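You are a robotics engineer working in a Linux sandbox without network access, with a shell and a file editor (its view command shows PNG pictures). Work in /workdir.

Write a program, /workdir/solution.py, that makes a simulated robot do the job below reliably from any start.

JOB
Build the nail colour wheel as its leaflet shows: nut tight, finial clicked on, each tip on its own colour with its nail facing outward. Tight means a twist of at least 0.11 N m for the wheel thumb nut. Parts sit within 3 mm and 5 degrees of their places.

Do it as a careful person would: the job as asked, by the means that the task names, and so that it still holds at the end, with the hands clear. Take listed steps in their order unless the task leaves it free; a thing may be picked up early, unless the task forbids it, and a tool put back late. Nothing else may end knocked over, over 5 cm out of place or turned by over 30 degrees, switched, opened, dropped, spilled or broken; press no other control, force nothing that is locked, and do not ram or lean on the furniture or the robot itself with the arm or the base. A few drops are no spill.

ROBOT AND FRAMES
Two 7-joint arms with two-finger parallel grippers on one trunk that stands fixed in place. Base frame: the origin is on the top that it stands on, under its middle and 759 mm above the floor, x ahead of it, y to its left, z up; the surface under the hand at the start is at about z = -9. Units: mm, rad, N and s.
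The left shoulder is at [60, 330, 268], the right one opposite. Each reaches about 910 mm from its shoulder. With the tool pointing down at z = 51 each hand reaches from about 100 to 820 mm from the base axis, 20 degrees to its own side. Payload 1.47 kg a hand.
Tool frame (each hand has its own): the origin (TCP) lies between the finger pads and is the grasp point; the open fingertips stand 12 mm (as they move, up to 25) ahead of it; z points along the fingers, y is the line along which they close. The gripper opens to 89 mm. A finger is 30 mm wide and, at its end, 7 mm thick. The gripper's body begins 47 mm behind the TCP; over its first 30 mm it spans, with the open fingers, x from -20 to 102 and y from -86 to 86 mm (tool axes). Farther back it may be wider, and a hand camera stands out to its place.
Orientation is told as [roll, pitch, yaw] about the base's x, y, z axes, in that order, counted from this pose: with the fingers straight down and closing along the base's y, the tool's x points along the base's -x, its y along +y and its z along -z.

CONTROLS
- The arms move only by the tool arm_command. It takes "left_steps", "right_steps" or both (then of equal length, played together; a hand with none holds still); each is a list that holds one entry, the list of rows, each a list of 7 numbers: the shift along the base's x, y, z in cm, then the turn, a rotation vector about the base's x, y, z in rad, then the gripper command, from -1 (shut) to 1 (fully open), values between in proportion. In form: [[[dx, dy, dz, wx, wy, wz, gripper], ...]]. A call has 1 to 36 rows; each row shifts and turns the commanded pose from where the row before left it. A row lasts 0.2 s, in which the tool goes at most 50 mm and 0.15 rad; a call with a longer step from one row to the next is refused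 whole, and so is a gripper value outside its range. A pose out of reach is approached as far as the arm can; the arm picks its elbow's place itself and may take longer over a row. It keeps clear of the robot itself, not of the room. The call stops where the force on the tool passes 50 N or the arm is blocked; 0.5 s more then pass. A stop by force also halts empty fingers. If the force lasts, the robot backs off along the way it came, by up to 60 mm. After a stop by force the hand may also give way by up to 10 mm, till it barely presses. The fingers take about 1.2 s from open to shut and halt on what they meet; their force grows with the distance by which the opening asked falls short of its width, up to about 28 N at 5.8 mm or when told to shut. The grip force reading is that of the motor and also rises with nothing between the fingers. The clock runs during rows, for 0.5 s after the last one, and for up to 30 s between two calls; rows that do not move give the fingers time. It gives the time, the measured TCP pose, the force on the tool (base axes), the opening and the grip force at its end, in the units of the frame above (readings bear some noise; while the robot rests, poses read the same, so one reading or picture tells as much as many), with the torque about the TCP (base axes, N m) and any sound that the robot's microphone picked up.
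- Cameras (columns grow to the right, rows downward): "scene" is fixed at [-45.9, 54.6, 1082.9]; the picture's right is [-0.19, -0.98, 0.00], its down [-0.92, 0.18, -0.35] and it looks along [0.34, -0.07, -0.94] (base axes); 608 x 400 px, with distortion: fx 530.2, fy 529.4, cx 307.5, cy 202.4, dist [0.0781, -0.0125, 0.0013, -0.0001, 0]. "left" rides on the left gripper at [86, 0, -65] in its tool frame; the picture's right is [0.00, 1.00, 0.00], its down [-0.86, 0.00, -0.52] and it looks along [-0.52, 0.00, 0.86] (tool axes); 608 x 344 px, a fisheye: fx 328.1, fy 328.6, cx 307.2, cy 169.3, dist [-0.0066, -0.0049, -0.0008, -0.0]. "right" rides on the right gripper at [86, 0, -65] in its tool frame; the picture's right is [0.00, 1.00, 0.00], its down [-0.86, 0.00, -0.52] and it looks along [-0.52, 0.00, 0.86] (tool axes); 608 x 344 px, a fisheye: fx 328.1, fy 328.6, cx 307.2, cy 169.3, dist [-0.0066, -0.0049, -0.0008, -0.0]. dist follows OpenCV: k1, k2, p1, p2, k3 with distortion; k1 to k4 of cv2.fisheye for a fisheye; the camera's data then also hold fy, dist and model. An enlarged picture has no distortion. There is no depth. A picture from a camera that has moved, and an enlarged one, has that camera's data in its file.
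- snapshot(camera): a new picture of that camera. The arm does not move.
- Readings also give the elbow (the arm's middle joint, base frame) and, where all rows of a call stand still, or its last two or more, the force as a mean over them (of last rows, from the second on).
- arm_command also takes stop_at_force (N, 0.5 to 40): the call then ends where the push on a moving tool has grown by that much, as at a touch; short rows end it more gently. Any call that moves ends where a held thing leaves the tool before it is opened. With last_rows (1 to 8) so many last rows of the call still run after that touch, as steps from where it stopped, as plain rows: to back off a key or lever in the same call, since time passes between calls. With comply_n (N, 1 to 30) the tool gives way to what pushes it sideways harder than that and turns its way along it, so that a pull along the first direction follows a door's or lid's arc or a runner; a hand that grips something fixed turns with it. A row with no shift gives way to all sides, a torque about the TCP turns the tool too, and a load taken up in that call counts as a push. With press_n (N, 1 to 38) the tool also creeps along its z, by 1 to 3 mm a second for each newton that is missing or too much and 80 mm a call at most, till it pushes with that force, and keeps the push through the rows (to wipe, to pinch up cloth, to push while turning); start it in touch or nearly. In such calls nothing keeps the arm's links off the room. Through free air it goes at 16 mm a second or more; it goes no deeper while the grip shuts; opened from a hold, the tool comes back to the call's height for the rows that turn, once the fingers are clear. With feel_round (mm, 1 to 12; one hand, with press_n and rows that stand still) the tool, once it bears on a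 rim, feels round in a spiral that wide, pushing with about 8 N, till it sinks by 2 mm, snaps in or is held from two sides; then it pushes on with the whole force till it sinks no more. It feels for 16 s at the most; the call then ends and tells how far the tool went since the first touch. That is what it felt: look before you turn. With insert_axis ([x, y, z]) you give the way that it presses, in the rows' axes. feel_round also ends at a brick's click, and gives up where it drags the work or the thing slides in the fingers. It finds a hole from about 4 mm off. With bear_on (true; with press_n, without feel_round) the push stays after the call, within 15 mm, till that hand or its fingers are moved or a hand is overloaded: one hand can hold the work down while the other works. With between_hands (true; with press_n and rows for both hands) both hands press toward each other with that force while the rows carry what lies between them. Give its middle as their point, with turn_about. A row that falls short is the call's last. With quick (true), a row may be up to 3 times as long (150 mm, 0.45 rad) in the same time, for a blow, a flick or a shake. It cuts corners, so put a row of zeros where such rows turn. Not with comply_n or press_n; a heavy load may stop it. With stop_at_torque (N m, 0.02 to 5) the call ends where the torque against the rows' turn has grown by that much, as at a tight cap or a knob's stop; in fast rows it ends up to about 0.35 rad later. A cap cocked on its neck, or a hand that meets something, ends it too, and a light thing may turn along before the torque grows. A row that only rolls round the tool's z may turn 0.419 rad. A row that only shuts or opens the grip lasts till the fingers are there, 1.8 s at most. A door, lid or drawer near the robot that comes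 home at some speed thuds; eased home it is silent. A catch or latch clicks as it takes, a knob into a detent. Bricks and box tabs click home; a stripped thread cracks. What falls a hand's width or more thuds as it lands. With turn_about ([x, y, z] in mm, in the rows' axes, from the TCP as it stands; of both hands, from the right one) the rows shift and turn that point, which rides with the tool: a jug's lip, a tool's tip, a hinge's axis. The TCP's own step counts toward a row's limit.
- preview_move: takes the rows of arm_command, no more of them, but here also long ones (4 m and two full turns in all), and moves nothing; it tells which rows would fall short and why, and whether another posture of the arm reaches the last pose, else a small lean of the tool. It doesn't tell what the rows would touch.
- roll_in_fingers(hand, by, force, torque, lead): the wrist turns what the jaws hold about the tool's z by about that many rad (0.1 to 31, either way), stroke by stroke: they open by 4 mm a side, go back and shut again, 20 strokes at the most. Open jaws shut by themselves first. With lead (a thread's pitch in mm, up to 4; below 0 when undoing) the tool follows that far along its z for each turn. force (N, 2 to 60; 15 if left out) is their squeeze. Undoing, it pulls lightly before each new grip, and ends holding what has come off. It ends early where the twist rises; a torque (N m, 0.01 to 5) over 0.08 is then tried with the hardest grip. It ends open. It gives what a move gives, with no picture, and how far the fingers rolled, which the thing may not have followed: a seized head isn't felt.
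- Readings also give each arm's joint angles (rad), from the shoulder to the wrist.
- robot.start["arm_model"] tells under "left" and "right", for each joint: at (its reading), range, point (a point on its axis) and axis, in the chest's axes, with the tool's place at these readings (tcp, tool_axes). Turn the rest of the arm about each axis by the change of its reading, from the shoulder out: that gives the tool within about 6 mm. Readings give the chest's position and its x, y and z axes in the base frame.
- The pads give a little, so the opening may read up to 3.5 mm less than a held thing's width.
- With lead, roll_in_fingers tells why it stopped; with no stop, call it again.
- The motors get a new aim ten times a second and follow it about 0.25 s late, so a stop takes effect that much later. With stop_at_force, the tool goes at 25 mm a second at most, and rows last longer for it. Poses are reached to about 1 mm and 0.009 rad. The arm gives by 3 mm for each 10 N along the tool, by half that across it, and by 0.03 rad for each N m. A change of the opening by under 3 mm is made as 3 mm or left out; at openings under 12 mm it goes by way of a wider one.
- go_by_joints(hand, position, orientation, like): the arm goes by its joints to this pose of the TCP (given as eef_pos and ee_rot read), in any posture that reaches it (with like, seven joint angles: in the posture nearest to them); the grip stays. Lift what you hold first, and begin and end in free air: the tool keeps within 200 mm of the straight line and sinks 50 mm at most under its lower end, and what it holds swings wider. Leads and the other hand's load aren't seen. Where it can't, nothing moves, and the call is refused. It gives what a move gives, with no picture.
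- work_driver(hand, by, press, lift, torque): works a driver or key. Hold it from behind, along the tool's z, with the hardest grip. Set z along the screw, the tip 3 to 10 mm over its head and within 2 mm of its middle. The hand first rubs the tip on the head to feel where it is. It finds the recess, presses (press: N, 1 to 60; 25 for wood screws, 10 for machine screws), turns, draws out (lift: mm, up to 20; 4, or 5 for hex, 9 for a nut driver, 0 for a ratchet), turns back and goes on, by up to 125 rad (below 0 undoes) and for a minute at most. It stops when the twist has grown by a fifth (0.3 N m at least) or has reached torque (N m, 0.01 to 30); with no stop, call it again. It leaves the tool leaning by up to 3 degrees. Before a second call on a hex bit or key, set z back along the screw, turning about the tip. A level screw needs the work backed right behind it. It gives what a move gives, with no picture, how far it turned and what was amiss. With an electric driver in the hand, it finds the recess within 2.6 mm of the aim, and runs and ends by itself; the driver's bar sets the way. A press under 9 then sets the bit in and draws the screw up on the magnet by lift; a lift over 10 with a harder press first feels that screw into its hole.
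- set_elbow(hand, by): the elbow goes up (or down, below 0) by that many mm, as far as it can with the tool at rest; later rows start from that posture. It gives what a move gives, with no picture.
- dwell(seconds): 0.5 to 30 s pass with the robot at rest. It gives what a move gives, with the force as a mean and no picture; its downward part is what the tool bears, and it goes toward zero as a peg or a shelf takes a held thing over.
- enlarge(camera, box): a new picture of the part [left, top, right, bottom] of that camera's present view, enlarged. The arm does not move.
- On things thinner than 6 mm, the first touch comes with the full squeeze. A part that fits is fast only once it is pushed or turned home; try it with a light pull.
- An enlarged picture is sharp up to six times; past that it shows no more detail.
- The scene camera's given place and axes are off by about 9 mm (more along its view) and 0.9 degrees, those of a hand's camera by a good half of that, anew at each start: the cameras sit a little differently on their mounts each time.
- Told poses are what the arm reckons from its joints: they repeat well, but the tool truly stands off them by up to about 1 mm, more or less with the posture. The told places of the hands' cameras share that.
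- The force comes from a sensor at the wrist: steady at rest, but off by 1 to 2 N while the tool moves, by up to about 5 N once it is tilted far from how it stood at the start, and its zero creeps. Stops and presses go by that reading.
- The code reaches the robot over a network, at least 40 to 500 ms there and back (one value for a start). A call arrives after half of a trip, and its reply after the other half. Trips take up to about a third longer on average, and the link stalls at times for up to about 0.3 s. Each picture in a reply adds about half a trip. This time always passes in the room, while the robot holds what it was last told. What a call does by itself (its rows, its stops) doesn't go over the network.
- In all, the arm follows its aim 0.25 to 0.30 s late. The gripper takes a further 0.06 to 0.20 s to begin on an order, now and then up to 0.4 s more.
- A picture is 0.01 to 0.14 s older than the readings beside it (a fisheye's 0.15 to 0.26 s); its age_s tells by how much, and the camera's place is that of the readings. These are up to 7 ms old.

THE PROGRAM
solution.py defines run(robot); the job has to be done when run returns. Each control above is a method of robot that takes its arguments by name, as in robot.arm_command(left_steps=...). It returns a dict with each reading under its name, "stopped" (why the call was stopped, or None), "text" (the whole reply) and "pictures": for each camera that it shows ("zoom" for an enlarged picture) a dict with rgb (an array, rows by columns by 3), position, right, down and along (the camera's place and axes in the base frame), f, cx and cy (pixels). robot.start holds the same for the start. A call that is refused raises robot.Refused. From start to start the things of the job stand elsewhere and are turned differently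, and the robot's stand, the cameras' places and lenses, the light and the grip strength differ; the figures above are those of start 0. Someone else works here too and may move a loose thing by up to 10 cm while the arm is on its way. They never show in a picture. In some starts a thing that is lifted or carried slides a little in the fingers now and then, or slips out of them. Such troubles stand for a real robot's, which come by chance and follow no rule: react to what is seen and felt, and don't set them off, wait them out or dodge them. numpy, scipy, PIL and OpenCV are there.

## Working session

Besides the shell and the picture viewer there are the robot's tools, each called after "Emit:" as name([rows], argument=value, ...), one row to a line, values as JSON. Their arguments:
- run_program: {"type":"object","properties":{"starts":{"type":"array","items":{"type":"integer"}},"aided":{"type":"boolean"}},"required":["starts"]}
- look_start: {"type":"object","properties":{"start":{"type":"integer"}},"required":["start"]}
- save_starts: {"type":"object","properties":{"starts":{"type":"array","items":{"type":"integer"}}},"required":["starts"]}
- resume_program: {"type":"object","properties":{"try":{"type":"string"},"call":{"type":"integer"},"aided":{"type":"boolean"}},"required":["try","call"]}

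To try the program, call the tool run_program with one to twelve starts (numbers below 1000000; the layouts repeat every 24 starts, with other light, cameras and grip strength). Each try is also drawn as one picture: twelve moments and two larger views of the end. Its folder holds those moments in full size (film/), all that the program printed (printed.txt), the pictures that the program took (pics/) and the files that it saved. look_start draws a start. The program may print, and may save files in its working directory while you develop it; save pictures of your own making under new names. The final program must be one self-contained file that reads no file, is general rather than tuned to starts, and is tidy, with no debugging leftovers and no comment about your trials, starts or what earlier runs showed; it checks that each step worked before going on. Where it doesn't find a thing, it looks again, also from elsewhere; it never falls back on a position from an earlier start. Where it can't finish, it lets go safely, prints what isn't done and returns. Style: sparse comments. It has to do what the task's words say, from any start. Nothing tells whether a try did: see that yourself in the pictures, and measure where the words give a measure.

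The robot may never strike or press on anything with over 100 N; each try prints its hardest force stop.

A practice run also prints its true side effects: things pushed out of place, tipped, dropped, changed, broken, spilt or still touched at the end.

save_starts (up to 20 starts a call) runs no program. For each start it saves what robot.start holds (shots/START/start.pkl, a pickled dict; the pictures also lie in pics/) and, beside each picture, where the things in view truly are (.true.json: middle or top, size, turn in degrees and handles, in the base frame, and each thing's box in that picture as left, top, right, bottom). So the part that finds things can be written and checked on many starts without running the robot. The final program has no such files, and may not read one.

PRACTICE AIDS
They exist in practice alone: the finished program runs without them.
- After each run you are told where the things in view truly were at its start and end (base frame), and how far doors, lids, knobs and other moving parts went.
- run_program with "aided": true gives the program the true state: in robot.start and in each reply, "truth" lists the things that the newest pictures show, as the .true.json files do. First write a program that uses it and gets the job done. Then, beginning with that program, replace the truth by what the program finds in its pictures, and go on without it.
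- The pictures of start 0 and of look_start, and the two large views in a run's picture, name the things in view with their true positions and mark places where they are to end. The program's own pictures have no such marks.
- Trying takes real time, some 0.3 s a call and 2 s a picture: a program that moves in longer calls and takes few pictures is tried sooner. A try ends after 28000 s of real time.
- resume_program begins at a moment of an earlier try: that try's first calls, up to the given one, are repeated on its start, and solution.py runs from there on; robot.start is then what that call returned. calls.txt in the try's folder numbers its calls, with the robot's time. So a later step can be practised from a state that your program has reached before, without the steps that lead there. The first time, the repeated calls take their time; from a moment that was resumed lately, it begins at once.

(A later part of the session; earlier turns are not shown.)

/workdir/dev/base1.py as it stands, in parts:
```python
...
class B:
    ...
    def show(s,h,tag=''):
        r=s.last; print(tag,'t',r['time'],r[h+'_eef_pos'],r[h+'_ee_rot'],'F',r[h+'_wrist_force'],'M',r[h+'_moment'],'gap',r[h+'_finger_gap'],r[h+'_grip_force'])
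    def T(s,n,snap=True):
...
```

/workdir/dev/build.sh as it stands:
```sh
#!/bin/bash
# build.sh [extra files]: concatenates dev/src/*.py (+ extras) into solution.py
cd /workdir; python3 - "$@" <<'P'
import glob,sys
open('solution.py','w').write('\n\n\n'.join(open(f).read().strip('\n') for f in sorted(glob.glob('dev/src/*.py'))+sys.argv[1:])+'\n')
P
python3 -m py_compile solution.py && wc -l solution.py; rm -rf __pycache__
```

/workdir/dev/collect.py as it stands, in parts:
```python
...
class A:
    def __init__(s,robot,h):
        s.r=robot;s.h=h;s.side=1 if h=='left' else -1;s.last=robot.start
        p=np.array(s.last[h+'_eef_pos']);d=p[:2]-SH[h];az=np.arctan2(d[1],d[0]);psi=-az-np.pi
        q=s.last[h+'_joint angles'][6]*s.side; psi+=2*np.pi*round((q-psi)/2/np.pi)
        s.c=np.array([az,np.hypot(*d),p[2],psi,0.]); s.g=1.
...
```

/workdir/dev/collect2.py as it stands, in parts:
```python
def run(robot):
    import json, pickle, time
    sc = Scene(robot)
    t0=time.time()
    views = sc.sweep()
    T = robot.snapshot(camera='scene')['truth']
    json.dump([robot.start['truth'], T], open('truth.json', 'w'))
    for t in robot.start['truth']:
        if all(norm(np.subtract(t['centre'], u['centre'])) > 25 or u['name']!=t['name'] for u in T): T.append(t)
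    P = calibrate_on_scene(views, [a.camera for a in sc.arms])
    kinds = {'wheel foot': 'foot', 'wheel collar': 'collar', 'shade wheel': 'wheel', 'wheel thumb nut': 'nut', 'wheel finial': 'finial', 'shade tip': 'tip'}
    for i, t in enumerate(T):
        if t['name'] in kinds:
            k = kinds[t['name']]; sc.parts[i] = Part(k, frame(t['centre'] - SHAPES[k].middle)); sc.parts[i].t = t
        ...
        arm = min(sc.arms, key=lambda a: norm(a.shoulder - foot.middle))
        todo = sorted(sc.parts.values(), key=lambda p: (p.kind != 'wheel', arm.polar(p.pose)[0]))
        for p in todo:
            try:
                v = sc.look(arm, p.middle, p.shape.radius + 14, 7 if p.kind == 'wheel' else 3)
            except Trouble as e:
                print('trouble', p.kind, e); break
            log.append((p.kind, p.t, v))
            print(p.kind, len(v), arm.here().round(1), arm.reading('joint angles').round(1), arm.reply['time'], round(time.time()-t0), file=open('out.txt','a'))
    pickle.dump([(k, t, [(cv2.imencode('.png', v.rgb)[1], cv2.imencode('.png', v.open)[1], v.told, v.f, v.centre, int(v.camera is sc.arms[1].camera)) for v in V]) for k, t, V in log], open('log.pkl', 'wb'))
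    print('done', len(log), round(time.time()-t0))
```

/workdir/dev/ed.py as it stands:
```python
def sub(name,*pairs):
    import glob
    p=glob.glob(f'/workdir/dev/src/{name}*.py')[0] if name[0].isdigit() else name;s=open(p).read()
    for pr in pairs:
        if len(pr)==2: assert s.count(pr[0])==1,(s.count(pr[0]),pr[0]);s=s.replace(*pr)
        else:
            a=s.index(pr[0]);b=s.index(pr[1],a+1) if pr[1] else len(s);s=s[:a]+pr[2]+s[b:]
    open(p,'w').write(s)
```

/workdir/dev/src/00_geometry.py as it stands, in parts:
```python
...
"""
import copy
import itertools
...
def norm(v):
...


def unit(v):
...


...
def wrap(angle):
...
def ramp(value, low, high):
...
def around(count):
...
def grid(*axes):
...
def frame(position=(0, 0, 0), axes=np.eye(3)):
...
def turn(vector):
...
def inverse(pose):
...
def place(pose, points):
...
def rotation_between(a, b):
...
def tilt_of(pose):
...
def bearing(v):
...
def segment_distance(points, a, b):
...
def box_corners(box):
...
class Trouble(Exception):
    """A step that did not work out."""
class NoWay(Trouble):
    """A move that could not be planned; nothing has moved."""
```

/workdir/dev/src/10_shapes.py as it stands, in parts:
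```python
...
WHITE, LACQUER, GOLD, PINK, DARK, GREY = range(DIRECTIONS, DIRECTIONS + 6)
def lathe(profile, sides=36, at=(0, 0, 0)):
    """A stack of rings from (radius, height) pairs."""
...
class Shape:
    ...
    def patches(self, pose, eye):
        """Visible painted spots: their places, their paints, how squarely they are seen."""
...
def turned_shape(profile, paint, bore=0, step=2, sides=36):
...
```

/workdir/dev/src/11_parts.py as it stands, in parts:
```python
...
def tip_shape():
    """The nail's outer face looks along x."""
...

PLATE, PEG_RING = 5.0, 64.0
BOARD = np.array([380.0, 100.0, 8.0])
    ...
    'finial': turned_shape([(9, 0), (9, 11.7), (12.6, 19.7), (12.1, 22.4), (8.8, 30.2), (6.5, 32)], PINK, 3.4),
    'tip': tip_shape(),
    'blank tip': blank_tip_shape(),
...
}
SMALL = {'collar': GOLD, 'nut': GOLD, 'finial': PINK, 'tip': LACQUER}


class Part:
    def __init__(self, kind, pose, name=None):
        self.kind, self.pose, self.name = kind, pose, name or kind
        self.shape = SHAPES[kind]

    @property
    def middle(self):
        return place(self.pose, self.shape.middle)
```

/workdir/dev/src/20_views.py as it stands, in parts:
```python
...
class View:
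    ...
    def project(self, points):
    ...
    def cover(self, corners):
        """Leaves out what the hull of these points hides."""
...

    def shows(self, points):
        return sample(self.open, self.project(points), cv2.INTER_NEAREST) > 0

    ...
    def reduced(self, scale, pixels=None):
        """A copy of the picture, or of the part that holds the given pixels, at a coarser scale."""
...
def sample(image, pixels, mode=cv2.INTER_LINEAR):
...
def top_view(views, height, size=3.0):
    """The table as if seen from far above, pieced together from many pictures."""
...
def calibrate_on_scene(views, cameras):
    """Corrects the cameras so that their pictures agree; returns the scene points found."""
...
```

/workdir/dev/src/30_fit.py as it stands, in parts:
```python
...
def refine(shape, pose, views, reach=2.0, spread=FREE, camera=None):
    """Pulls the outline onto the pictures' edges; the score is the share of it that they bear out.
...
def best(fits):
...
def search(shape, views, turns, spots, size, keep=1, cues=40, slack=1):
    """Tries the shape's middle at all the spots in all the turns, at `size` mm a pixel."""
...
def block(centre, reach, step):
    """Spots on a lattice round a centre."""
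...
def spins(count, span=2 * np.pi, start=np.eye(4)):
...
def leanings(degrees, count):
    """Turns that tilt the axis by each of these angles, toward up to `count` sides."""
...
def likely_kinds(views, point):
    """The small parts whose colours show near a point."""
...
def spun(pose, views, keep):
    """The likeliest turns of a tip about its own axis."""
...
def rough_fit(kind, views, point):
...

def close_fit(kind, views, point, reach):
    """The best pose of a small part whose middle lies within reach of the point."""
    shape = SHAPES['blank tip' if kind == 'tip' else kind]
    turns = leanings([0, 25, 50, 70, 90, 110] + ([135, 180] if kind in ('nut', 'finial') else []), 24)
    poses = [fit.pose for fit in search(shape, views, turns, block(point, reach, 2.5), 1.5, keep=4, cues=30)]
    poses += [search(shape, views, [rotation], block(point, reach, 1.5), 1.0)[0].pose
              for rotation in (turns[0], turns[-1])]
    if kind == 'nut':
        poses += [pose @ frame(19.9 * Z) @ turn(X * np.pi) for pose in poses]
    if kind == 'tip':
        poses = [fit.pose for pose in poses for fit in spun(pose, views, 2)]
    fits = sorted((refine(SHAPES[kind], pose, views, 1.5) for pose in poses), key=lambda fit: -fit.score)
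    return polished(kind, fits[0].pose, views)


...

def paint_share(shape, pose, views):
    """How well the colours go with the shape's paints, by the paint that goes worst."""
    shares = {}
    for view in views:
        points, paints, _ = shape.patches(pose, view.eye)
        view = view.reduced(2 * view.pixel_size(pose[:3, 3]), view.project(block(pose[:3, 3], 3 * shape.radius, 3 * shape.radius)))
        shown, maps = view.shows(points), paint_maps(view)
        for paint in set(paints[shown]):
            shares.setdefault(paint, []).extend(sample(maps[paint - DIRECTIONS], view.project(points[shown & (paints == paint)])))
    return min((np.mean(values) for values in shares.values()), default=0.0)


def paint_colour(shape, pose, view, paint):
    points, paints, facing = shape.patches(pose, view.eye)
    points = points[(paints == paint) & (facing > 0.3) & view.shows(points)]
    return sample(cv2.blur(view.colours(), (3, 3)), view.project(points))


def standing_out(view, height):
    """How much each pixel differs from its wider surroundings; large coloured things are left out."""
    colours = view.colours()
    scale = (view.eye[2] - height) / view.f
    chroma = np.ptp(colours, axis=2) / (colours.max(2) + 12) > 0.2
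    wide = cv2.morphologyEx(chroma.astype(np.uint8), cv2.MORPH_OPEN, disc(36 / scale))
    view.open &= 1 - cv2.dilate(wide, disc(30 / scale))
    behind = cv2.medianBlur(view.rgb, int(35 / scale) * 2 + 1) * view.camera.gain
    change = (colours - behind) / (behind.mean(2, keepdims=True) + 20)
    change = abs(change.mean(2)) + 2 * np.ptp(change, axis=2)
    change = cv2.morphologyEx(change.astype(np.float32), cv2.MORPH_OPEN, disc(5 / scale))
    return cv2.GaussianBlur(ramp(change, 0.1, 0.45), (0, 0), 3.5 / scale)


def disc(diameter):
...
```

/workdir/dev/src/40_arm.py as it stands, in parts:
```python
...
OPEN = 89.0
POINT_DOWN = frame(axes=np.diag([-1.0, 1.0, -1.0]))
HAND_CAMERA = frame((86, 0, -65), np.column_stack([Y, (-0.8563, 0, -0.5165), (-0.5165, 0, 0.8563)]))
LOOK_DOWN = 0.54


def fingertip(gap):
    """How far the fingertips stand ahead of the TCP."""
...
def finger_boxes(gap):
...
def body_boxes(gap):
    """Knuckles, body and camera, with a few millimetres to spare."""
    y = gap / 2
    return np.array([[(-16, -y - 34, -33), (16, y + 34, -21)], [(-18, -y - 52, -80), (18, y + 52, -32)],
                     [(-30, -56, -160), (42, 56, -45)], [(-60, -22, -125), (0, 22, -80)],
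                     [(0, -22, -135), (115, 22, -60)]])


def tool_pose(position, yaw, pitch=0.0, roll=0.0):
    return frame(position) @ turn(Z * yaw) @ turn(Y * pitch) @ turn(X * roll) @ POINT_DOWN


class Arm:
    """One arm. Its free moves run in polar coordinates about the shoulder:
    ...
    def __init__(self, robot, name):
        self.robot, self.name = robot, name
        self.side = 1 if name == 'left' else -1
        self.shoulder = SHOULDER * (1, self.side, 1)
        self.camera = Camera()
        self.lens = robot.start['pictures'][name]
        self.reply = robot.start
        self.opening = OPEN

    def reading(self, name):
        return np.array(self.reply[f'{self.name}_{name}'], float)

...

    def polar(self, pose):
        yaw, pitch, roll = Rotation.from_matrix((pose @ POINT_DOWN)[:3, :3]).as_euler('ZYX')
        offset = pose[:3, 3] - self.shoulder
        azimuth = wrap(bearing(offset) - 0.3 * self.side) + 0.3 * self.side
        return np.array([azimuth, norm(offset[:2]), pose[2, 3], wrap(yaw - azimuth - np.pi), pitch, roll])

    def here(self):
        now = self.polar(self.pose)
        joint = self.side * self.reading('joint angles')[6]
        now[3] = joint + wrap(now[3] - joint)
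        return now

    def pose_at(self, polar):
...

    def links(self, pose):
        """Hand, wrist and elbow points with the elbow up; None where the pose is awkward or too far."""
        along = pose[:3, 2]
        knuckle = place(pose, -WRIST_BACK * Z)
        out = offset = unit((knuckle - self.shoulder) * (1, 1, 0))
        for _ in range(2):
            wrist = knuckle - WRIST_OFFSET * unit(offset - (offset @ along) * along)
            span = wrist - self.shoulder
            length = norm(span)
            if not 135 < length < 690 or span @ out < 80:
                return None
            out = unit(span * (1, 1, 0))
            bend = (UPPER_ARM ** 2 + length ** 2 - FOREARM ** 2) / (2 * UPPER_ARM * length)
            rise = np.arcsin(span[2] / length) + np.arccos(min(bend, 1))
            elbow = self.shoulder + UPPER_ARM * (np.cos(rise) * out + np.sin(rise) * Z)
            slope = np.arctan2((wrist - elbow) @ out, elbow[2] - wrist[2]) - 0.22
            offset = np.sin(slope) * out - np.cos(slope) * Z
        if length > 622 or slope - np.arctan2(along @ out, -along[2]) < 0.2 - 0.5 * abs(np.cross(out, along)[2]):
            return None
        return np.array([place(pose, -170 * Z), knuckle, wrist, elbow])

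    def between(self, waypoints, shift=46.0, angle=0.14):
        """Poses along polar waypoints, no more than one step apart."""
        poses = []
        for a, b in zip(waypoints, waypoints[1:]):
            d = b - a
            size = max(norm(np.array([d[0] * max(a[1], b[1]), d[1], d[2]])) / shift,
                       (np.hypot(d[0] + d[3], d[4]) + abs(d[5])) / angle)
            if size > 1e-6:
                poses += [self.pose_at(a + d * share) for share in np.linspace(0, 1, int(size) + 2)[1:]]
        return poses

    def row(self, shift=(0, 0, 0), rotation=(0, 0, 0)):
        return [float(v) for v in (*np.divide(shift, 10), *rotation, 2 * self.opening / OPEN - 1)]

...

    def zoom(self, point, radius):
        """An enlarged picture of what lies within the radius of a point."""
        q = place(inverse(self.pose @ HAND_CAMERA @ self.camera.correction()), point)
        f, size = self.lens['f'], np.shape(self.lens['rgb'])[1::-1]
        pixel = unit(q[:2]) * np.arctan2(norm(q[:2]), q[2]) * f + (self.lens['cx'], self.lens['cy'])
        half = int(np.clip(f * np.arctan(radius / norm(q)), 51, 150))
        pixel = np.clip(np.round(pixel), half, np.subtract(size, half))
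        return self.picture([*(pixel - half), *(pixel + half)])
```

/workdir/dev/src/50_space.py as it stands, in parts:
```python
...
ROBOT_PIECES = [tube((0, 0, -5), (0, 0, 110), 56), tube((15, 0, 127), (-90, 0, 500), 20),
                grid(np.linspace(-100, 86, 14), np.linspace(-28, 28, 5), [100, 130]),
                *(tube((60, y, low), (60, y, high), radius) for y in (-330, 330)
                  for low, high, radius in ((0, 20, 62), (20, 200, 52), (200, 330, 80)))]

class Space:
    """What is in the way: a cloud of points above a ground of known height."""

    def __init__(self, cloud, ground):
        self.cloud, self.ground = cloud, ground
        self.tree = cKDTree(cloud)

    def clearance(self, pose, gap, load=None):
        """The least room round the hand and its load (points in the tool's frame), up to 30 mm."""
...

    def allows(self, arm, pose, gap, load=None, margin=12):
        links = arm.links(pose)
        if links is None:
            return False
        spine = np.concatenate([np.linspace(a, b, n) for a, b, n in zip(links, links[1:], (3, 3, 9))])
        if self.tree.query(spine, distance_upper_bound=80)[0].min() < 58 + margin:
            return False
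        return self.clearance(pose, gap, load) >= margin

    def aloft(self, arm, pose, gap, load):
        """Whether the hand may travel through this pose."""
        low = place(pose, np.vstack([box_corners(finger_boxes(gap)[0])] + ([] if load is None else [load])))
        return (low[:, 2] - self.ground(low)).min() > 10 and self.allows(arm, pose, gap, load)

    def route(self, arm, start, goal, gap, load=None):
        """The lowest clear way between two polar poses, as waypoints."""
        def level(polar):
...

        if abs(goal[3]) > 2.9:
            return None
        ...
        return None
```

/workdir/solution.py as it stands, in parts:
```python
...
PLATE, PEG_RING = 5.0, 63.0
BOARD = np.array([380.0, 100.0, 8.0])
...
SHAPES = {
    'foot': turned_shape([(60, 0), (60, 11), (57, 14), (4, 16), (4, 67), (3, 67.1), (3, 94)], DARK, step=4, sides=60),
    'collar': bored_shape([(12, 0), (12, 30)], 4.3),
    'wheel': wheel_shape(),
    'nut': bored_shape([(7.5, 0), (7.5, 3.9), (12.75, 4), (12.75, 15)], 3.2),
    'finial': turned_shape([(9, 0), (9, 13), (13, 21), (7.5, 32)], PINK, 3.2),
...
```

```bash
cd /workdir && PYTHONPATH=dev python3 - <<'E'
from ed import sub
sub('11',("    'tip': tip_shape(),","    'post': turned_shape([(3, 84), (3, 93), (2.1, 94)], None, step=0.7),\n    'tip': tip_shape(),"),
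("PLATE, PEG_RING = 5.0, 64.0","PLATE, PEG_RING, PEG_HEIGHT, POST_HEIGHT = 5.0, 64.0, 11.7, 94.0"),
("SMALL = ",None,'''SMALL = {'collar': GOLD, 'nut': GOLD, 'finial': PINK, 'tip': LACQUER}
# The wheel's colours, counterclockwise from above, as shares of white.
SHADES = {'yellow': (1.09, 0.97, 0.30), 'green': (0.35, 0.69, 0.44), 'teal': (0.29, 0.78, 0.79),
          'blue': (0.30, 0.45, 0.84), 'purple': (0.53, 0.34, 0.73), 'pink': (1.08, 0.70, 0.85),
          'brown': (0.48, 0.35, 0.30), 'black': (0.27, 0.27, 0.28), 'red': (0.82, 0.25, 0.27),
          'orange': (1.07, 0.55, 0.31)}
LEAFLET_ORDER = ('foot', 'collar', 'wheel', 'nut', 'finial', 'teal', 'green', 'yellow', 'orange', 'red',
                 'black', 'brown', 'pink', 'purple', 'blue')


class Part:
    def __init__(self, name, pose):
        self.name, self.pose = name, pose
        self.kind = 'tip' if name in SHADES else name
        self.shape = SHAPES[self.kind]

    @property
    def middle(self):
        return place(self.pose, self.shape.middle)

    @property
    def cloud(self):
        return place(self.pose, self.shape.cloud)

    def solids(self):
        """Its convex pieces."""
        if self.kind not in ('foot', 'wheel'):
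            return [self.cloud]
        wide = norm(self.shape.cloud[:, :2]) > 20
        return [self.cloud[wide], self.cloud[~wide]]
'''))
sub('20',("    def shows(self, points):",'''    def without(self, solids):
        other = copy.copy(self)
        other.open = self.open.copy()
        for corners in solids:
            other.cover(corners + unit(corners - corners.mean(0)))
        return other

    def shows(self, points):'''))
sub('30',("def close_fit","def paint_share",'''def close_fit(kind, views, point, reach=10):
    """The best pose of a small part whose middle lies within reach of the point."""
    shape = SHAPES['blank tip' if kind == 'tip' else kind]
    turns = leanings([0, 25, 50, 70, 90, 110] + ([135, 180] if kind in ('nut', 'finial') else []), 24)
    poses = [fit.pose for fit in search(shape, views, turns, block(point, reach, 2.5), 1.5, keep=4, cues=30)]
    poses += [search(shape, views, [rotation], block(point, reach, 1.5), 1.0)[0].pose
              for rotation in (turns[0], turns[-1])]
    if kind == 'nut':
        poses += [pose @ frame(19.9 * Z) @ turn(X * np.pi) for pose in poses]
    if kind == 'tip':
        poses = [fit.pose for pose in poses for fit in spun(pose, views, 2)]
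    pose = best(refine(SHAPES[kind], pose, views, 1.5) for pose in poses).pose
    if kind == 'collar' and tilt_of(pose) > 1.7:
        pose = pose @ frame(2 * shape.middle) @ turn(X * np.pi)
    return polished(kind, pose, views)


def levelled(shape, pose):
    return frame(place(pose, shape.middle)) @ turn(Z * bearing(pose[:3, 0])) @ frame(-shape.middle)


def polished(kind, pose, views):
    """Refines a pose; a tip is also tried turned a little and turned round."""
    shape = SHAPES[kind]
    spin = (0, -0.3, 0.3, np.pi - 0.25, np.pi, np.pi + 0.25) if kind == 'tip' else (0,)
    pose = best(refine(shape, pose @ turn(Z * angle), views, 1.2) for angle in spin).pose
    if tilt_of(pose) < 0.03:
        return refine(shape, levelled(shape, pose), views, 0.5, LEVEL)
    return refine(shape, pose, views, 0.5)


def large_fit(kind, views, point, reach, overview=None):
    """The best pose of the foot or the wheel; the wheel's x axis runs through its first colour."""
    shape = SHAPES[kind]
    turns = spins(4, np.pi / 5) if kind == 'wheel' else spins(1)
    pose = search(shape, overview or views, turns, block(point, reach, 4.5), 4.5 if overview else 2.5, cues=60, slack=1 if overview else 3)[0].pose
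    score, pose = refine(shape, refine(shape, pose, views, 5).pose, views)
    if kind == 'wheel':
        pose = min((pose @ turn(Z * spin) for spin in around(10)), key=lambda p: wheel_misfit(p, views))
    return Fit(score, pose)


'''),
("def paint_colour","def standing_out",'''def colour_at(views, points):
    pixels = [sample(view.rgb, view.project(points))[view.shows(points)] * view.camera.gain for view in views]
    return np.median(np.vstack(pixels), axis=0) if any(map(len, pixels)) else None


def shade_misfit(colour, shade):
    """How badly a colour goes with a shade, whatever the light and the gloss on it."""
    paint = np.array(SHADES[shade])
    scatter = 0.015 ** 2 * np.eye(3) + 0.25 ** 2 * np.outer(paint, paint) + 0.12 ** 2
    miss = colour - 0.75 * paint - 0.08
    return np.log1p(miss @ np.linalg.solve(scatter, miss) / 4)


def wheel_misfit(pose, views):
    white = colour_at(views, place(pose, lathe([(27, PLATE)])[0]))
    colours = [colour_at(views, place(pose @ turn(Z * spin), grid([44, 52, 73], [-8, 0, 8], [PLATE])))
               for spin in around(10)]
    if white is None or all(colour is None for colour in colours):
        return np.inf
    return np.mean([shade_misfit(colour / white, shade) for colour, shade in zip(colours, SHADES) if colour is not None])


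def shade_of(pose, views):
    """The colour of a tip's nail, judged against its white base."""
    misfits = np.zeros(len(SHADES))
    for view in views:
        points, paints, facing = SHAPES['tip'].patches(pose, view.eye)
        nail, base = (colour_at([view], points[paints == paint]) for paint in (LACQUER, WHITE))
        if nail is not None and base is not None:
            misfits += facing[paints == LACQUER].sum() * np.array([shade_misfit(nail / base, s) for s in SHADES])
    return list(SHADES)[misfits.argmin()]


'''),
("def standing_out","    behind =",'''def widely_coloured(view, scale):
    colours = view.colours()
    chroma = np.ptp(colours, axis=2) / (colours.max(2) + 12) > 0.2
    return cv2.morphologyEx(chroma.astype(np.uint8), cv2.MORPH_OPEN, disc(36 / scale))


def standing_out(view, height):
    """How much each pixel differs from its wider surroundings; large coloured things are left out."""
    colours = view.colours()
    scale = (view.eye[2] - height) / view.f
    view.open &= 1 - cv2.dilate(widely_coloured(view, scale), disc(30 / scale))
'''))
sub('40',("    return np.array([[(-16, -y - 34","def tool_pose",'''    return np.array([[(-11, -y - 27, -28), (11, y + 27, -21)], [(-11, -y - 38, -35), (11, y + 38, -28)],
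                     [(-13, -y - 52, -80), (13, y + 52, -35)], [(-30, -56, -160), (42, 56, -45)],
                     [(-60, -22, -125), (0, 22, -80)], [(0, -22, -135), (115, 22, -60)]])


'''),
("        self.opening = OPEN\n","        self.opening = OPEN\n        self.aim = self.pose\n        self.held = self.hold = None\n"),
("    def polar(self, pose):",'''    @property
    def load(self):
        return None if self.held is None else place(self.hold, self.held.shape.cloud)

    def polar(self, pose):'''),
("now = self.polar(self.pose)","now = self.polar(self.aim)"),
("    def row(self","    def zoom",'''    def steps(self, poses):
        grip = 2 * self.opening / OPEN - 1
        rows = [[float(v) for v in (*(b[:3, 3] - a[:3, 3]) / 10, *rotation_between(a, b), grip)]
                for a, b in zip([self.aim, *poses], poses)]
        return {f'{self.name}_steps': [rows]}

    def play(self, poses, **options):
        """Goes through the poses and comes to rest; returns why that was stopped, or None."""
        poses = poses + [poses[-1] if poses else self.aim] * 2
        for first in range(0, len(poses), 36):
            batch = poses[first:first + 36]
            self.reply = self.robot.arm_command(**self.steps(batch), **options)
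            off_course = self.reply['stopped'] or 'press_n' in options or not self.is_at(batch[-1])
            self.aim = self.pose if off_course else batch[-1]
            if self.reply['stopped']:
                return self.reply['stopped']
        return None

    def control(self, name, **arguments):
        self.reply = getattr(self.robot, name)(hand=self.name, **arguments)
        self.aim = self.pose
        return self.reply['text']

    def is_at(self, pose):
        return norm(pose[:3, 3] - self.pose[:3, 3]) < 5 and norm(rotation_between(pose, self.pose)) < 0.05

    def can_follow(self, waypoints):
        poses = self.between(waypoints, 150, 0.5)
        poses = poses[::-(len(poses) // 37 + 1)][::-1]
        try:
            return 'fall short' not in self.robot.preview_move(**self.steps(poses or [self.aim]))['text']
        except self.robot.Refused:
            return False

    def follow(self, waypoints):
        stopped = self.play(self.between(waypoints))
        if stopped or not self.is_at(self.pose_at(waypoints[-1])):
            raise Trouble(stopped or 'the arm fell short of its pose')

    def move(self, goal, step=25.0, **options):
        """Goes in a straight line; returns why that was stopped, or None."""
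        shift, rotation = goal[:3, 3] - self.aim[:3, 3], rotation_between(self.aim, goal)
        shares = np.linspace(0, 1, int(max(norm(shift) / step, norm(rotation) / 0.1)) + 2)[1:]
        return self.play([frame(self.aim[:3, 3] + shift * share, (turn(rotation * share) @ self.aim)[:3, :3])
                          for share in shares], **options)

    def grip(self, opening):
        self.opening = opening
        self.play([self.aim])

    def picture(self, box, between_fingers=False):
        reply = self.robot.enlarge(camera=self.name, box=[int(v) for v in box])
        boxes = np.concatenate([finger_boxes(self.gap), body_boxes(self.gap)[:2]])
        if between_fingers:
            boxes[:, 0, 0] = 7
        return View(reply['pictures']['zoom'], self.camera, [place(self.pose, box_corners(b)) for b in boxes])

'''),
("def zoom(self, point, radius):","def zoom(self, point, radius, between_fingers=False):"),
("*(pixel + half)])","*(pixel + half)], between_fingers)"))
E
cat > dev/src/60_eyes.py <<'E'
# ---------------------------------------------------------------- finding things

GOOD_FIT = 0.38


class Scene:
    """What is known about the table, and the looking that keeps it up to date."""

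    def __init__(self, robot):
        self.arms = [Arm(robot, 'left'), Arm(robot, 'right')]
        self.active = None
        self.parts = {}
        self.stack = []
        self.table = 0.0
        self.board = self.leaflet = None
        self.clutter = np.zeros((0, 3))

    def missing(self):
        return [name for name in LEAFLET_ORDER if name not in self.parts]

    def loose(self):
        return [part for part in self.parts.values() if part not in self.stack]

    def on_board(self, points, margin=0.0):
        return (abs(place(inverse(self.board), points)[..., :2]) < BOARD[:2] - margin).all(-1)

    def ground(self, points):
        plates = (abs(points[..., 0] - 55) < 88) & (abs(abs(points[..., 1]) - 338) < 70)
        return np.maximum(self.table + BOARD[2] * self.on_board(points, -2), np.where(plates, 0, self.table))

    def space(self, without=()):
        gone = [*without, *(arm.held for arm in self.arms)]
        clouds = [part.cloud for part in (self.leaflet, *self.parts.values()) if part not in gone]
        return Space(np.vstack([*ROBOT_PIECES, self.clutter, *clouds]), self.ground)

    def rest_pose(self, arm):
        return np.array([1.4 * arm.side, 430, 370, -arm.side * np.pi / 2, LOOK_DOWN, 0])

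    def use(self, arm):
        """Only one arm at a time leaves its rest."""
        if self.active not in (None, arm):
            self.travel(self.active, self.active.pose_at(self.rest_pose(self.active)))
        self.active = arm

    def handiest(self, point):
        return min(self.arms, key=lambda arm: abs(arm.polar(frame(point))[1] - 420) - 120 * (arm is self.active))

    def travel(self, arm, pose, space=None):
        way = (space or self.space()).route(arm, arm.here(), arm.polar(pose), max(arm.gap, arm.opening), arm.load)
        if way is None or not arm.can_follow(way):
            raise NoWay('no clear way for the arm')
        arm.follow(way)

    def sweep(self):
        """Pictures of the whole table from both hands, high above everything."""
        for arm in self.arms:
            start = arm.here()
            arm.follow([start, np.array([*start[:2], 370, *start[3:]])])
        for arm in sorted(self.arms, key=lambda a: -a.side * a.here()[0]):
            arm.opening = OPEN
            arm.follow([arm.here(), self.rest_pose(arm)])
        self.active, views = None, []
        inward = [(azimuth, 430, 360, -90, LOOK_DOWN) for azimuth in range(80, -71, -25)]
        outward = [(-50, 480, 470, -20, 0.2), (-25, 380, 480, 70, LOOK_DOWN), (10, 420, 380, 90, LOOK_DOWN),
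                   (45, 450, 480, 60, 0.2)]
        for arm in self.arms:
            for azimuth, radius, height, wrist, pitch in inward + outward:
                azimuth, wrist = np.radians([azimuth, wrist]) * arm.side
                arm.follow([arm.here(), np.array([azimuth, radius, height, wrist, pitch, 0])])
                views += [arm.picture((left, 0, left + 275, 275)) for left in (45, 292)]
            arm.follow([arm.here(), self.rest_pose(arm)])
        return views

    def look(self, arm, point, radius, count):
        """Pictures of a point from different sides."""
        self.use(arm)
        space, load, views, options = self.space(), arm.load, [], []
        if load is None:
            arm.opening = OPEN
        blockers = space.cloud[(norm(space.cloud - point) > radius * 0.7) & (norm(space.cloud - point) < 350)][::2]
        azimuth = arm.polar(frame(point))[0]
        asides = (-0.5, 0, 0.5) if load is None or arm.held.kind in SMALL else (-0.95, 0.95)
        for wrist, pitch, aside, distance in itertools.product(
                np.linspace(-2.6, 2.6, 11), (0, LOOK_DOWN) if load is None else (0,), asides, (210, 290, 400)):
            eye = tool_pose(point, azimuth + wrist + np.pi, pitch) @ HAND_CAMERA
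            sight = eye[:3, :3] @ unit(np.array([aside, -0.15, 1]))
            eye[:3, 3] = point - sight * max(distance, distance + 2 * radius - 140)
            pose = eye @ inverse(HAND_CAMERA)
            if arm.links(pose) is not None:
                hidden = (segment_distance(blockers, point, eye[:3, 3]) < 17).any()
                cost = distance / 150 + 5 * abs(np.arccos(-sight[2]) - 0.55) + 4 * hidden + arm.strain(pose)
                options.append((pose, arm.polar(pose), sight, cost))
        while options and len(views) < count:
            here, sights = arm.here(), [unit(point - view.eye) for view in views]
            options.sort(key=lambda o: o[3] + norm((o[1] - here) * (1.5, 0.004, 0.004, 0.5, 1, 1))
                         + sum(12 * max(0.85 - norm(o[2] - sight), 0) for sight in sights))
            pose = options.pop(0)[0]
            with contextlib.suppress(NoWay):
                if space.aloft(arm, pose, max(arm.gap, arm.opening), load):
                    self.travel(arm, pose, space)
                    views.append(arm.zoom(point, radius))
        return views

    def survey(self):
        """Finds the table, the board, the leaflet and the parts."""
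        views = self.sweep()
        points = calibrate_on_scene(views, [arm.camera for arm in self.arms])
        heights = points[abs(points[:, 2]) < 30, 2]
        level = max(heights[::5], key=lambda z: (abs(heights - z) < 1.5).sum())
        self.table = float(np.median(heights[abs(heights - level) < 3]))
        height = self.table + BOARD[2]
        views = [view.without(ROBOT_PIECES) for view in views]
        top = top_view(views, height)
        for kind in ('wheel', 'foot'):
            fit = large_fit(kind, views, (350, 0, height) + SHAPES[kind].middle, (650, 1150, 0), [top])
            self.parts[kind] = Part(kind, fit.pose)
        spots = block(self.parts['foot'].pose[:3, 3] * (1, 1, 0) + height * Z, (200, 200, 0), 8)
        pose = search(SHAPES['board'], [top], spins(120, np.pi), spots, 8, cues=80)[0].pose
        self.board = refine(SHAPES['board'], pose, views, 5, (20, 20, 0.5, 1e-4, 1e-4, 0.1)).pose
        self.find_leaflet(views)
        self.find_clutter(points, top)
        self.hunt(views, self.board, (560, 300))

    def find_leaflet(self, views):
        shape, fits = SHAPES['leaflet'], []
        for side in (self.board, self.board @ turn(Z * np.pi)):
            spots = place(side, block((0, 170, -BOARD[2]) + shape.middle, (180, 90, 0), 9))
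            near = [view for view in views if view.shows(place(side, shape.cloud + 170 * Y)).mean() > 0.1]
            if near:
                rough = search(shape, near, spins(17, 1.0, side), spots, 2.5, keep=4, cues=100, slack=5)
                fits += [refine(shape, fit.pose, near, 5, (20, 20, 1, 1e-4, 1e-4, 0.1)) for fit in rough]
        self.leaflet = Part('leaflet', best(fits).pose)

    def find_clutter(self, points, top):
        """Things beside the board that are tall, or wide and coloured."""
        tall = points[points[:, 2] > self.table + 65]
        tall = tall[cKDTree(tall).query_ball_point(tall, 20, return_length=True) >= 8]
        wide = block((350, 0, self.table + 30), (690, 1190, 0), 10)
        wide = wide[sample(widely_coloured(top, 2.0), top.project(wide)) > 0]
        found = np.vstack([tall, wide])
        known = self.space().tree.query(found)[0] < 45
        self.clutter = found[~known & ~self.on_board(found)]

    def candidates(self, views, centre, reach):
        """Places where something small and not yet known stands out in all the pictures, the likeliest first."""
        x, y = (np.arange(-r, r, 4) for r in reach)
        heights = self.table + np.arange(8, 50, 8)
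        points = place(centre, grid(x, y, [0]))[:, None] * (1, 1, 0) + heights[:, None] * Z
        points = points.reshape(len(x), -1, 3)
        total, count = np.zeros(points.shape[:2]), np.zeros(points.shape[:2])
        known = [solid for part in (self.leaflet, *self.parts.values()) for solid in part.solids()]
        views = [view.without(known) for view in views]
        for view in views:
            view = view.reduced((view.eye[2] - self.table) / view.f / 1.5)
            pixels, change = view.project(points), standing_out(view, self.table)
            shown = sample(cv2.erode(view.open, disc(5)), pixels)
            total += np.sqrt(sample(change, pixels)) * shown
            count += shown
        scores = (total / (count + 0.7)).reshape(len(x), len(y), -1).max(2)
        points = points[:, ::len(heights)] * (1, 1, 0) + (self.table + 22) * Z
        scores *= (self.ground(points) != 0) & (norm(points[..., :2]) > 60)
        peaks = (scores == ndimage.maximum_filter(scores, footprint=disc(7))) & (scores > 0.35)
        found = []
        for point in points[peaks][np.argsort(-scores[peaks])[:60]]:
            near = sorted((view for view in views if view.shows(point)), key=lambda view: norm(view.eye - point))[:4]
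            for kind in likely_kinds(near, point) if near else ():
                score, pose = rough_fit(kind, near, point)
                found.append((score * min(1, 0.7 * len(near)), place(pose, SHAPES[kind].middle)))
        found = [point for score, point in sorted(found, key=lambda pair: -pair[0]) if score > 0.05]
        return [point for k, point in enumerate(found) if all(norm(point - other) > 16 for other in found[:k])]

    def hunt(self, views, centre, reach):
        """Looks closely at whatever might be a missing part."""
        for kind in {'wheel', 'foot'} & set(self.missing()):
            point = centre[:3, 3] * (1, 1, 0) + (self.table + BOARD[2]) * Z + SHAPES[kind].middle
            point = place(large_fit(kind, views, point, (*reach, 0)).pose, SHAPES[kind].middle)
            self.examine(self.handiest(point), point, kind)
        if not self.missing():
            return
        points, count = self.candidates(views, centre, reach), len(self.missing())
        points[:count] = sorted(points[:count], key=lambda point: point[1])
        for point in points[:count + 3]:
            if self.missing() and self.space().tree.query(point)[0] > 9:
                self.examine(self.handiest(point), point)

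    def seek(self, near=None):
        """Looks for the missing parts: round a point first, then all along the board."""
        spots = [place(self.board, (x, y, 0)) for y in (-110, 110) for x in np.linspace(-450, 450, 5)]
        if near is not None:
            spots = [near * (1, 1, 0), *sorted(spots, key=lambda spot: norm(spot - near))]
        for spot in spots:
            views = self.look(self.handiest(spot), spot, 180, 3) if self.missing() else []
            if views:
                self.hunt(views, frame(spot), (170, 170))

    def unhidden(self, views, point, but=()):
        """The pictures without the parts that stand in front of a point."""
        others = [part for part in self.parts.values() if part not in but and norm(part.middle - point) > 16]
        return [view.without([solid for part in others for solid in part.solids() if part.kind in SMALL
                              and norm(part.middle - view.eye) < norm(point - view.eye)]) for view in views]

    def examine(self, arm, point, kind=None):
        """Looks closely at a place; returns the part that is there, or None."""
        views = self.look(arm, point, SHAPES[kind or 'tip'].radius + 16, 3)
        views = self.unhidden(views, point)
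        if len(views) < 2:
            return None
        if kind in ('foot', 'wheel'):
            fits = {kind: large_fit(kind, views, point, (25, 25, 5))}
        else:
            fits = {kind: close_fit(kind, views, point, 12) for kind in ([kind] if kind else likely_kinds(views, point))}
        kind = max(fits, key=lambda k: fits[k].score, default=None)
        if kind is None or fits[kind].score < GOOD_FIT:
            return None
        name = shade_of(fits[kind].pose, views) if kind == 'tip' else kind
        part = self.parts.setdefault(name, Part(name, None))
        part.pose = fits[kind].pose
        return part

    def locate(self, arm, part):
        """Measures a part afresh; where it has gone, it is sought."""
        if self.examine(arm, part.middle, part.kind) is not part:
            del self.parts[part.name]
            self.seek(part.middle)
            raise Trouble(f'the {part.kind} was no longer in its place')
E
sed -i 's/^import copy/import contextlib\nimport copy/' dev/src/00_geometry.py
```

```text
(no output)
```

```bash
cd /workdir && PYTHONPATH=dev python3 - <<'E'
from ed import sub
sub('30',("def shade_of","def widely_coloured",'''def shade_misfits(pose, views):
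    """How badly a tip's nail goes with each shade, judged against its white base."""
    misfits, total = np.zeros(len(SHADES)), 1e-9
    for view in views:
        points, paints, facing = SHAPES['tip'].patches(pose, view.eye)
        nail, base = (colour_at([view], points[paints == paint]) for paint in (LACQUER, WHITE))
        if nail is not None and base is not None:
            weight = facing[(paints == LACQUER) & view.shows(points)].sum()
            misfits += weight * np.array([shade_misfit(nail / base, shade) for shade in SHADES])
            total += weight
    return dict(zip(SHADES, misfits / total))


'''))
sub('60',("        name = shade_of(fits[kind].pose, views) if kind == 'tip' else kind\n","        name = self.shade_of(fits[kind].pose, views) if kind == 'tip' else kind\n"),
("    def locate(self",'''    def shade_of(self, pose, views):
        """A tip's colour; one that is known to be elsewhere needs clearer evidence."""
        misfits = shade_misfits(pose, views)
        for part in self.parts.values():
            if part.kind == 'tip' and norm(part.pose[:3, 3] - pose[:3, 3]) > 15:
                misfits[part.name] += np.inf if part in self.stack else 0.5
        return min(misfits, key=misfits.get)

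    def locate(self'''))
sub('40',("    def links(self, pose):\n        \"\"\"Hand, wrist and elbow points with the elbow up; None where the pose is awkward or too far.\"\"\"",
"    def posture(self, pose):\n        \"\"\"Hand, wrist and elbow points with the elbow up, and how awkward that is; None out of reach.\"\"\""),
("        if length > 622","    def between",'''        kink = slope - np.arctan2(along @ out, -along[2]) + 0.5 * abs(out[0] * along[1] - out[1] * along[0])
        twist = abs(wrap(bearing(pose[:3, 1]) - bearing(out) + np.pi / 2))
        if length > 622 or kink < 0.2 or twist > 2.85:
            return None
        strain = 2 * ramp(length, 250, 135) + ramp(length, 590, 622) + 2 * ramp(kink, 0.5, 0.2) + 2 * ramp(twist, 1.5, 2.9) ** 2
        return Posture(np.array([place(pose, -170 * Z), knuckle, wrist, elbow]), strain)

'''),("LOOK_DOWN = 0.54\n","LOOK_DOWN = 0.54\nPosture = namedtuple('Posture', 'links strain')\n"))
sub('50',("    def allows","    def aloft",'''    def cost(self, arm, pose, gap, load=None, margin=2):
        """How awkward and how tight a pose is; infinite where the arm cannot take it."""
        posture = arm.posture(pose)
        if posture is None:
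            return np.inf
        links = posture.links
        spine = np.concatenate([np.linspace(a, b, n) for a, b, n in zip(links, links[1:], (3, 3, 9))])
        if self.tree.query(spine, distance_upper_bound=80)[0].min() < 58 + margin:
            return np.inf
        room = self.clearance(pose, gap, load)
        return posture.strain + 4 * ramp(room, 14, 2) ** 2 if room >= margin else np.inf

    def allows(self, arm, pose, gap, load=None, margin=12):
        return self.cost(arm, pose, gap, load, margin) < np.inf

'''),("    def route(self",'''    def hover(self, arm, pose, gap, load, rise=60):
        """The pose from which the hand comes in to the given one, or None."""
        for distance in range(10, 150, 10):
            above = frame(approach(pose) * distance) @ pose
            if not self.allows(arm, above, gap, None, 1):
                break
            if distance >= rise and self.aloft(arm, frame(approach(pose) * -3) @ above, gap, load):
                return above
        return None

    def route(self'''),
("class Space:",'''def approach(tool):
    """The way out of a grasp: in the fingers' plane, between straight up and straight back."""
    return unit(unit(Z - tool[2, 1] * tool[:3, 1]) - tool[:3, 2])


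class Space:'''))
sub('60',("            if arm.links(pose) is not None:\n","            posture = arm.posture(pose)\n            if posture:\n"),("arm.strain(pose)","posture.strain"))
E
cat > dev/src/70_plan.py <<'E'
# ---------------------------------------------------------------- choosing grasps and places

# A part's width, the height at which it is taken, the heights between which the pads bite,
# and the height that the pads must stay above.
Grip = namedtuple('Grip', 'width height low high floor')
GRIPS = {'foot': Grip(8, 59, 52, 66, 18), 'collar': Grip(24, 20, 3, 29, 1), 'wheel': Grip(32, 14.5, 8, 21, 7),
         'nut': Grip(25.3, 10, 5.5, 14.5, 0), 'finial': Grip(25.2, 19, 19.5, 21.5, 1), 'tip': Grip(18, 14.5, 4, 17.5, 0)}
SPARE = 10.0
# What carries each part on the post, at what height, and how much higher it sits until it is made fast.
SEATS = {'collar': ('foot', 16, 0), 'wheel': ('foot', 46, 0), 'nut': ('wheel', 22, 7), 'finial': ('wheel', 38, 2)}
Move = namedtuple('Move', 'cost grasp goal')


def pad_ends(width):
    outline = [(0, 0), (12, 0), (14.8, 1.2), (16, 4), (16, 12)]
    return np.vstack([grid([-x, x], np.outer([-1, 1], [gap / 2, gap / 2 + 7.5]).ravel(), [fingertip(gap) - back])
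                      for x, back in outline for gap in (width, width + SPARE)])


PADS = {kind: pad_ends(grip.width) for kind, grip in GRIPS.items()}


def bite(kind, hold):
    """How far the pads reach over a part that has this pose in the tool's frame."""
    grip = GRIPS[kind]
    x, _, z = place(hold, np.outer(np.linspace(grip.low, grip.high, 7), Z)).T
    return np.minimum(16 - abs(x), fingertip(grip.width) - z).max()


def lean_of(tool):
    return np.pi - tilt_of(tool)


class Planner(Scene):
    def __init__(self, robot):
        super().__init__(robot)
        self.builder = None
        self.site = None

    def seat(self, part):
        """Where a part belongs on what has been built so far."""
        if part.kind == 'tip':
            spin = around(10)[list(SHADES).index(part.name)]
            return self.parts['wheel'].pose @ turn(Z * spin) @ frame((PEG_RING, 0, PLATE))
        carrier, height, _ = SEATS[part.kind]
        return self.parts[carrier].pose @ frame(height * Z)

    def grasp_on(self, part, spin, angle):
        """The tool's pose in the part's frame, with the pads off the ground; None if they would not bite."""
        grip, pads = GRIPS[part.kind], PADS[part.kind]
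        grasp = turn(Z * (spin + bearing(part.pose[2]))) @ turn(Y * angle) @ POINT_DOWN
        if lean_of(part.pose @ grasp) > 1.2:
            return None
        height = grip.height if abs(angle) < 0.4 else (grip.low + grip.high) / 2
        grasp = frame(height * Z) @ grasp @ frame((7 - fingertip(grip.width)) * Z)
        grasp[2, 3] += max(0, grip.floor - place(grasp, pads)[:, 2].min())
        tool = part.pose @ grasp
        points, up = place(tool, pads), Z - tool[2, 1] * tool[:3, 1]
        tool[:3, 3] += up / up[2] * max(0, (self.ground(points) - points[:, 2]).max() + 1.2)
        grasp = inverse(part.pose) @ tool
        return grasp if bite(part.kind, inverse(grasp)) > 2 else None

    def grasps(self, arm, part, space, angle, count=48):
        """The grasps at this angle to the part's axis that the arm can take, the best first."""
        found = []
        for spin in around(count):
            grasp = self.grasp_on(part, spin, angle)
            if grasp is not None:
                tool = part.pose @ grasp
                cost = space.cost(arm, tool, GRIPS[part.kind].width + SPARE)
                if cost < np.inf:
                    cost += 3 * lean_of(tool) + 4 * ramp(bite(part.kind, inverse(grasp)), 6, 2)
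                    found.append(Move(cost, grasp, None))
        return sorted(found, key=lambda move: move.cost)

    def moves(self, arm, part, degrees, keep, goals):
        """Grasps paired with their best goals; `goals` gives a grasp's goals with their extra costs."""
        space, found = self.space([part]), []
        for angle in np.radians(degrees):
            for cost, grasp, _ in self.grasps(arm, part, space, angle)[:keep]:
                ends = [Move(cost + extra + space.cost(arm, goal @ grasp, GRIPS[part.kind].width + SPARE), grasp, goal)
                        for goal, extra in goals(grasp)]
                found += sorted(ends, key=lambda move: move.cost)[:2]
        return sorted((move for move in found if move.cost < np.inf), key=lambda move: move.cost)

    def mounting_moves(self, arm, part):
        seat = self.seat(part)
        if tilt_of(part.pose) > 0.3:
            return []
        goals = [(seat @ turn(Z * spin), 0) for spin in around(1 if part.kind == 'tip' else 16)]
        return self.moves(arm, part, (0, -10, 10, -20, 20), 48 if part.kind == 'tip' else 5, lambda grasp: goals)

    def parking_moves(self, arm, part, tilts):
        spots = self.free_spots(arm, part)
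        degrees = np.arange(-180, 180, 7.5) if part.kind in SMALL else np.arange(-30, 31, 10)
        return self.moves(arm, part, degrees, 2, lambda grasp: self.parked(part, grasp, spots, tilts))

    def parked(self, part, grasp, spots, tilts):
        """Poses, with their costs, in which a part so grasped can be set on the spots at one of the tilts."""
        angle = np.arctan2(grasp[2, 0], -grasp[2, 2])
        for pitch in wrap(angle + np.array(tilts)):
            for yaw in around(12) if abs(pitch) < 1.2 else ():
                tool = tool_pose((0, 0, 0), yaw, pitch)
                pose = tool @ inverse(grasp)
                lowest = min(place(pose, part.shape.cloud)[:, 2].min(), place(tool, PADS[part.kind])[:, 2].min())
                origin = np.array([*place(pose, part.shape.middle)[:2], lowest])
                for spot, cost in spots:
                    inward = pose[:3, 2] @ unit((self.builder.shoulder - spot) * (1, 1, 0))
                    yield frame(spot - origin) @ pose, cost + 3 * abs(pitch) + 3 * ramp(inward, -0.3, 1)

    def level_spots(self, radius):
        """Places on or beside the board where a disc of this radius lies flat."""
        spots = place(self.board, block((0, 0, 0), BOARD * (1, 1, 0) + (0, 80, 0), 10))
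        heights = self.ground(spots[:, None] + lathe([(radius, 0)], 16)[0])
        spots[:, 2] = heights[:, 0]
        return spots[(np.ptp(heights, axis=1) == 0) & (heights[:, 0] != 0)]

    def in_the_way(self, points, margin):
        """Whether points lie where the foot has yet to pass or the wheel will stand over them."""
        way = np.array([self.parts['foot'].pose[:2, 3] + 0.01, self.site[:2]])
        return (segment_distance(points[:, :2], *way) < 75 + margin) | (norm(points[:, :2] - way[1]) < 108 + margin)

    def free_spots(self, arm, part, count=8):
        """Roomy places within reach of this arm and the building arm, with their costs."""
        radius = part.shape.radius
        spots = self.level_spots(radius + 4)
        others = self.space([part]).cloud
        room = cKDTree(others[others[:, 2] < 140, :2]).query(spots[:, :2])[0] - radius
        own, builders = (norm((spots - a.shoulder)[:, :2]) for a in (arm, self.builder))
        costs = (norm(spots - part.middle) / 300 + 3 * ramp(room, 70, 15) + 1.5 * ~self.on_board(spots)
                 + 2 * ramp(abs(builders - 450), 100, 230) + 2 * ramp(abs(own - 450), 100, 300))
        usable = (room > 15) & (abs(builders - 450) < 230) & (own < 800) & ~self.in_the_way(spots, radius + 5)
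        chosen = []
        for k in sorted(np.flatnonzero(usable), key=costs.__getitem__):
            if len(chosen) < count and all(norm(spots[k] - spot) > 50 for spot, _ in chosen):
                chosen.append((spots[k], costs[k]))
        return chosen

    def can_build(self, arm, site, space):
        """Whether the arm can turn the nut and reach every peg of a wheel built here."""
        nut = [arm.pose_at([*arm.polar(frame(site + 95 * Z))[:3], wrist, 0, 0]) for wrist in np.linspace(-2.7, 2.7, 9)]
        pegs = [[tool_pose(site + place(turn(Z * spin), (PEG_RING, 0, 84)), spin + side) for side in (-1.57, 1.57)]
                for spin in around(10)]
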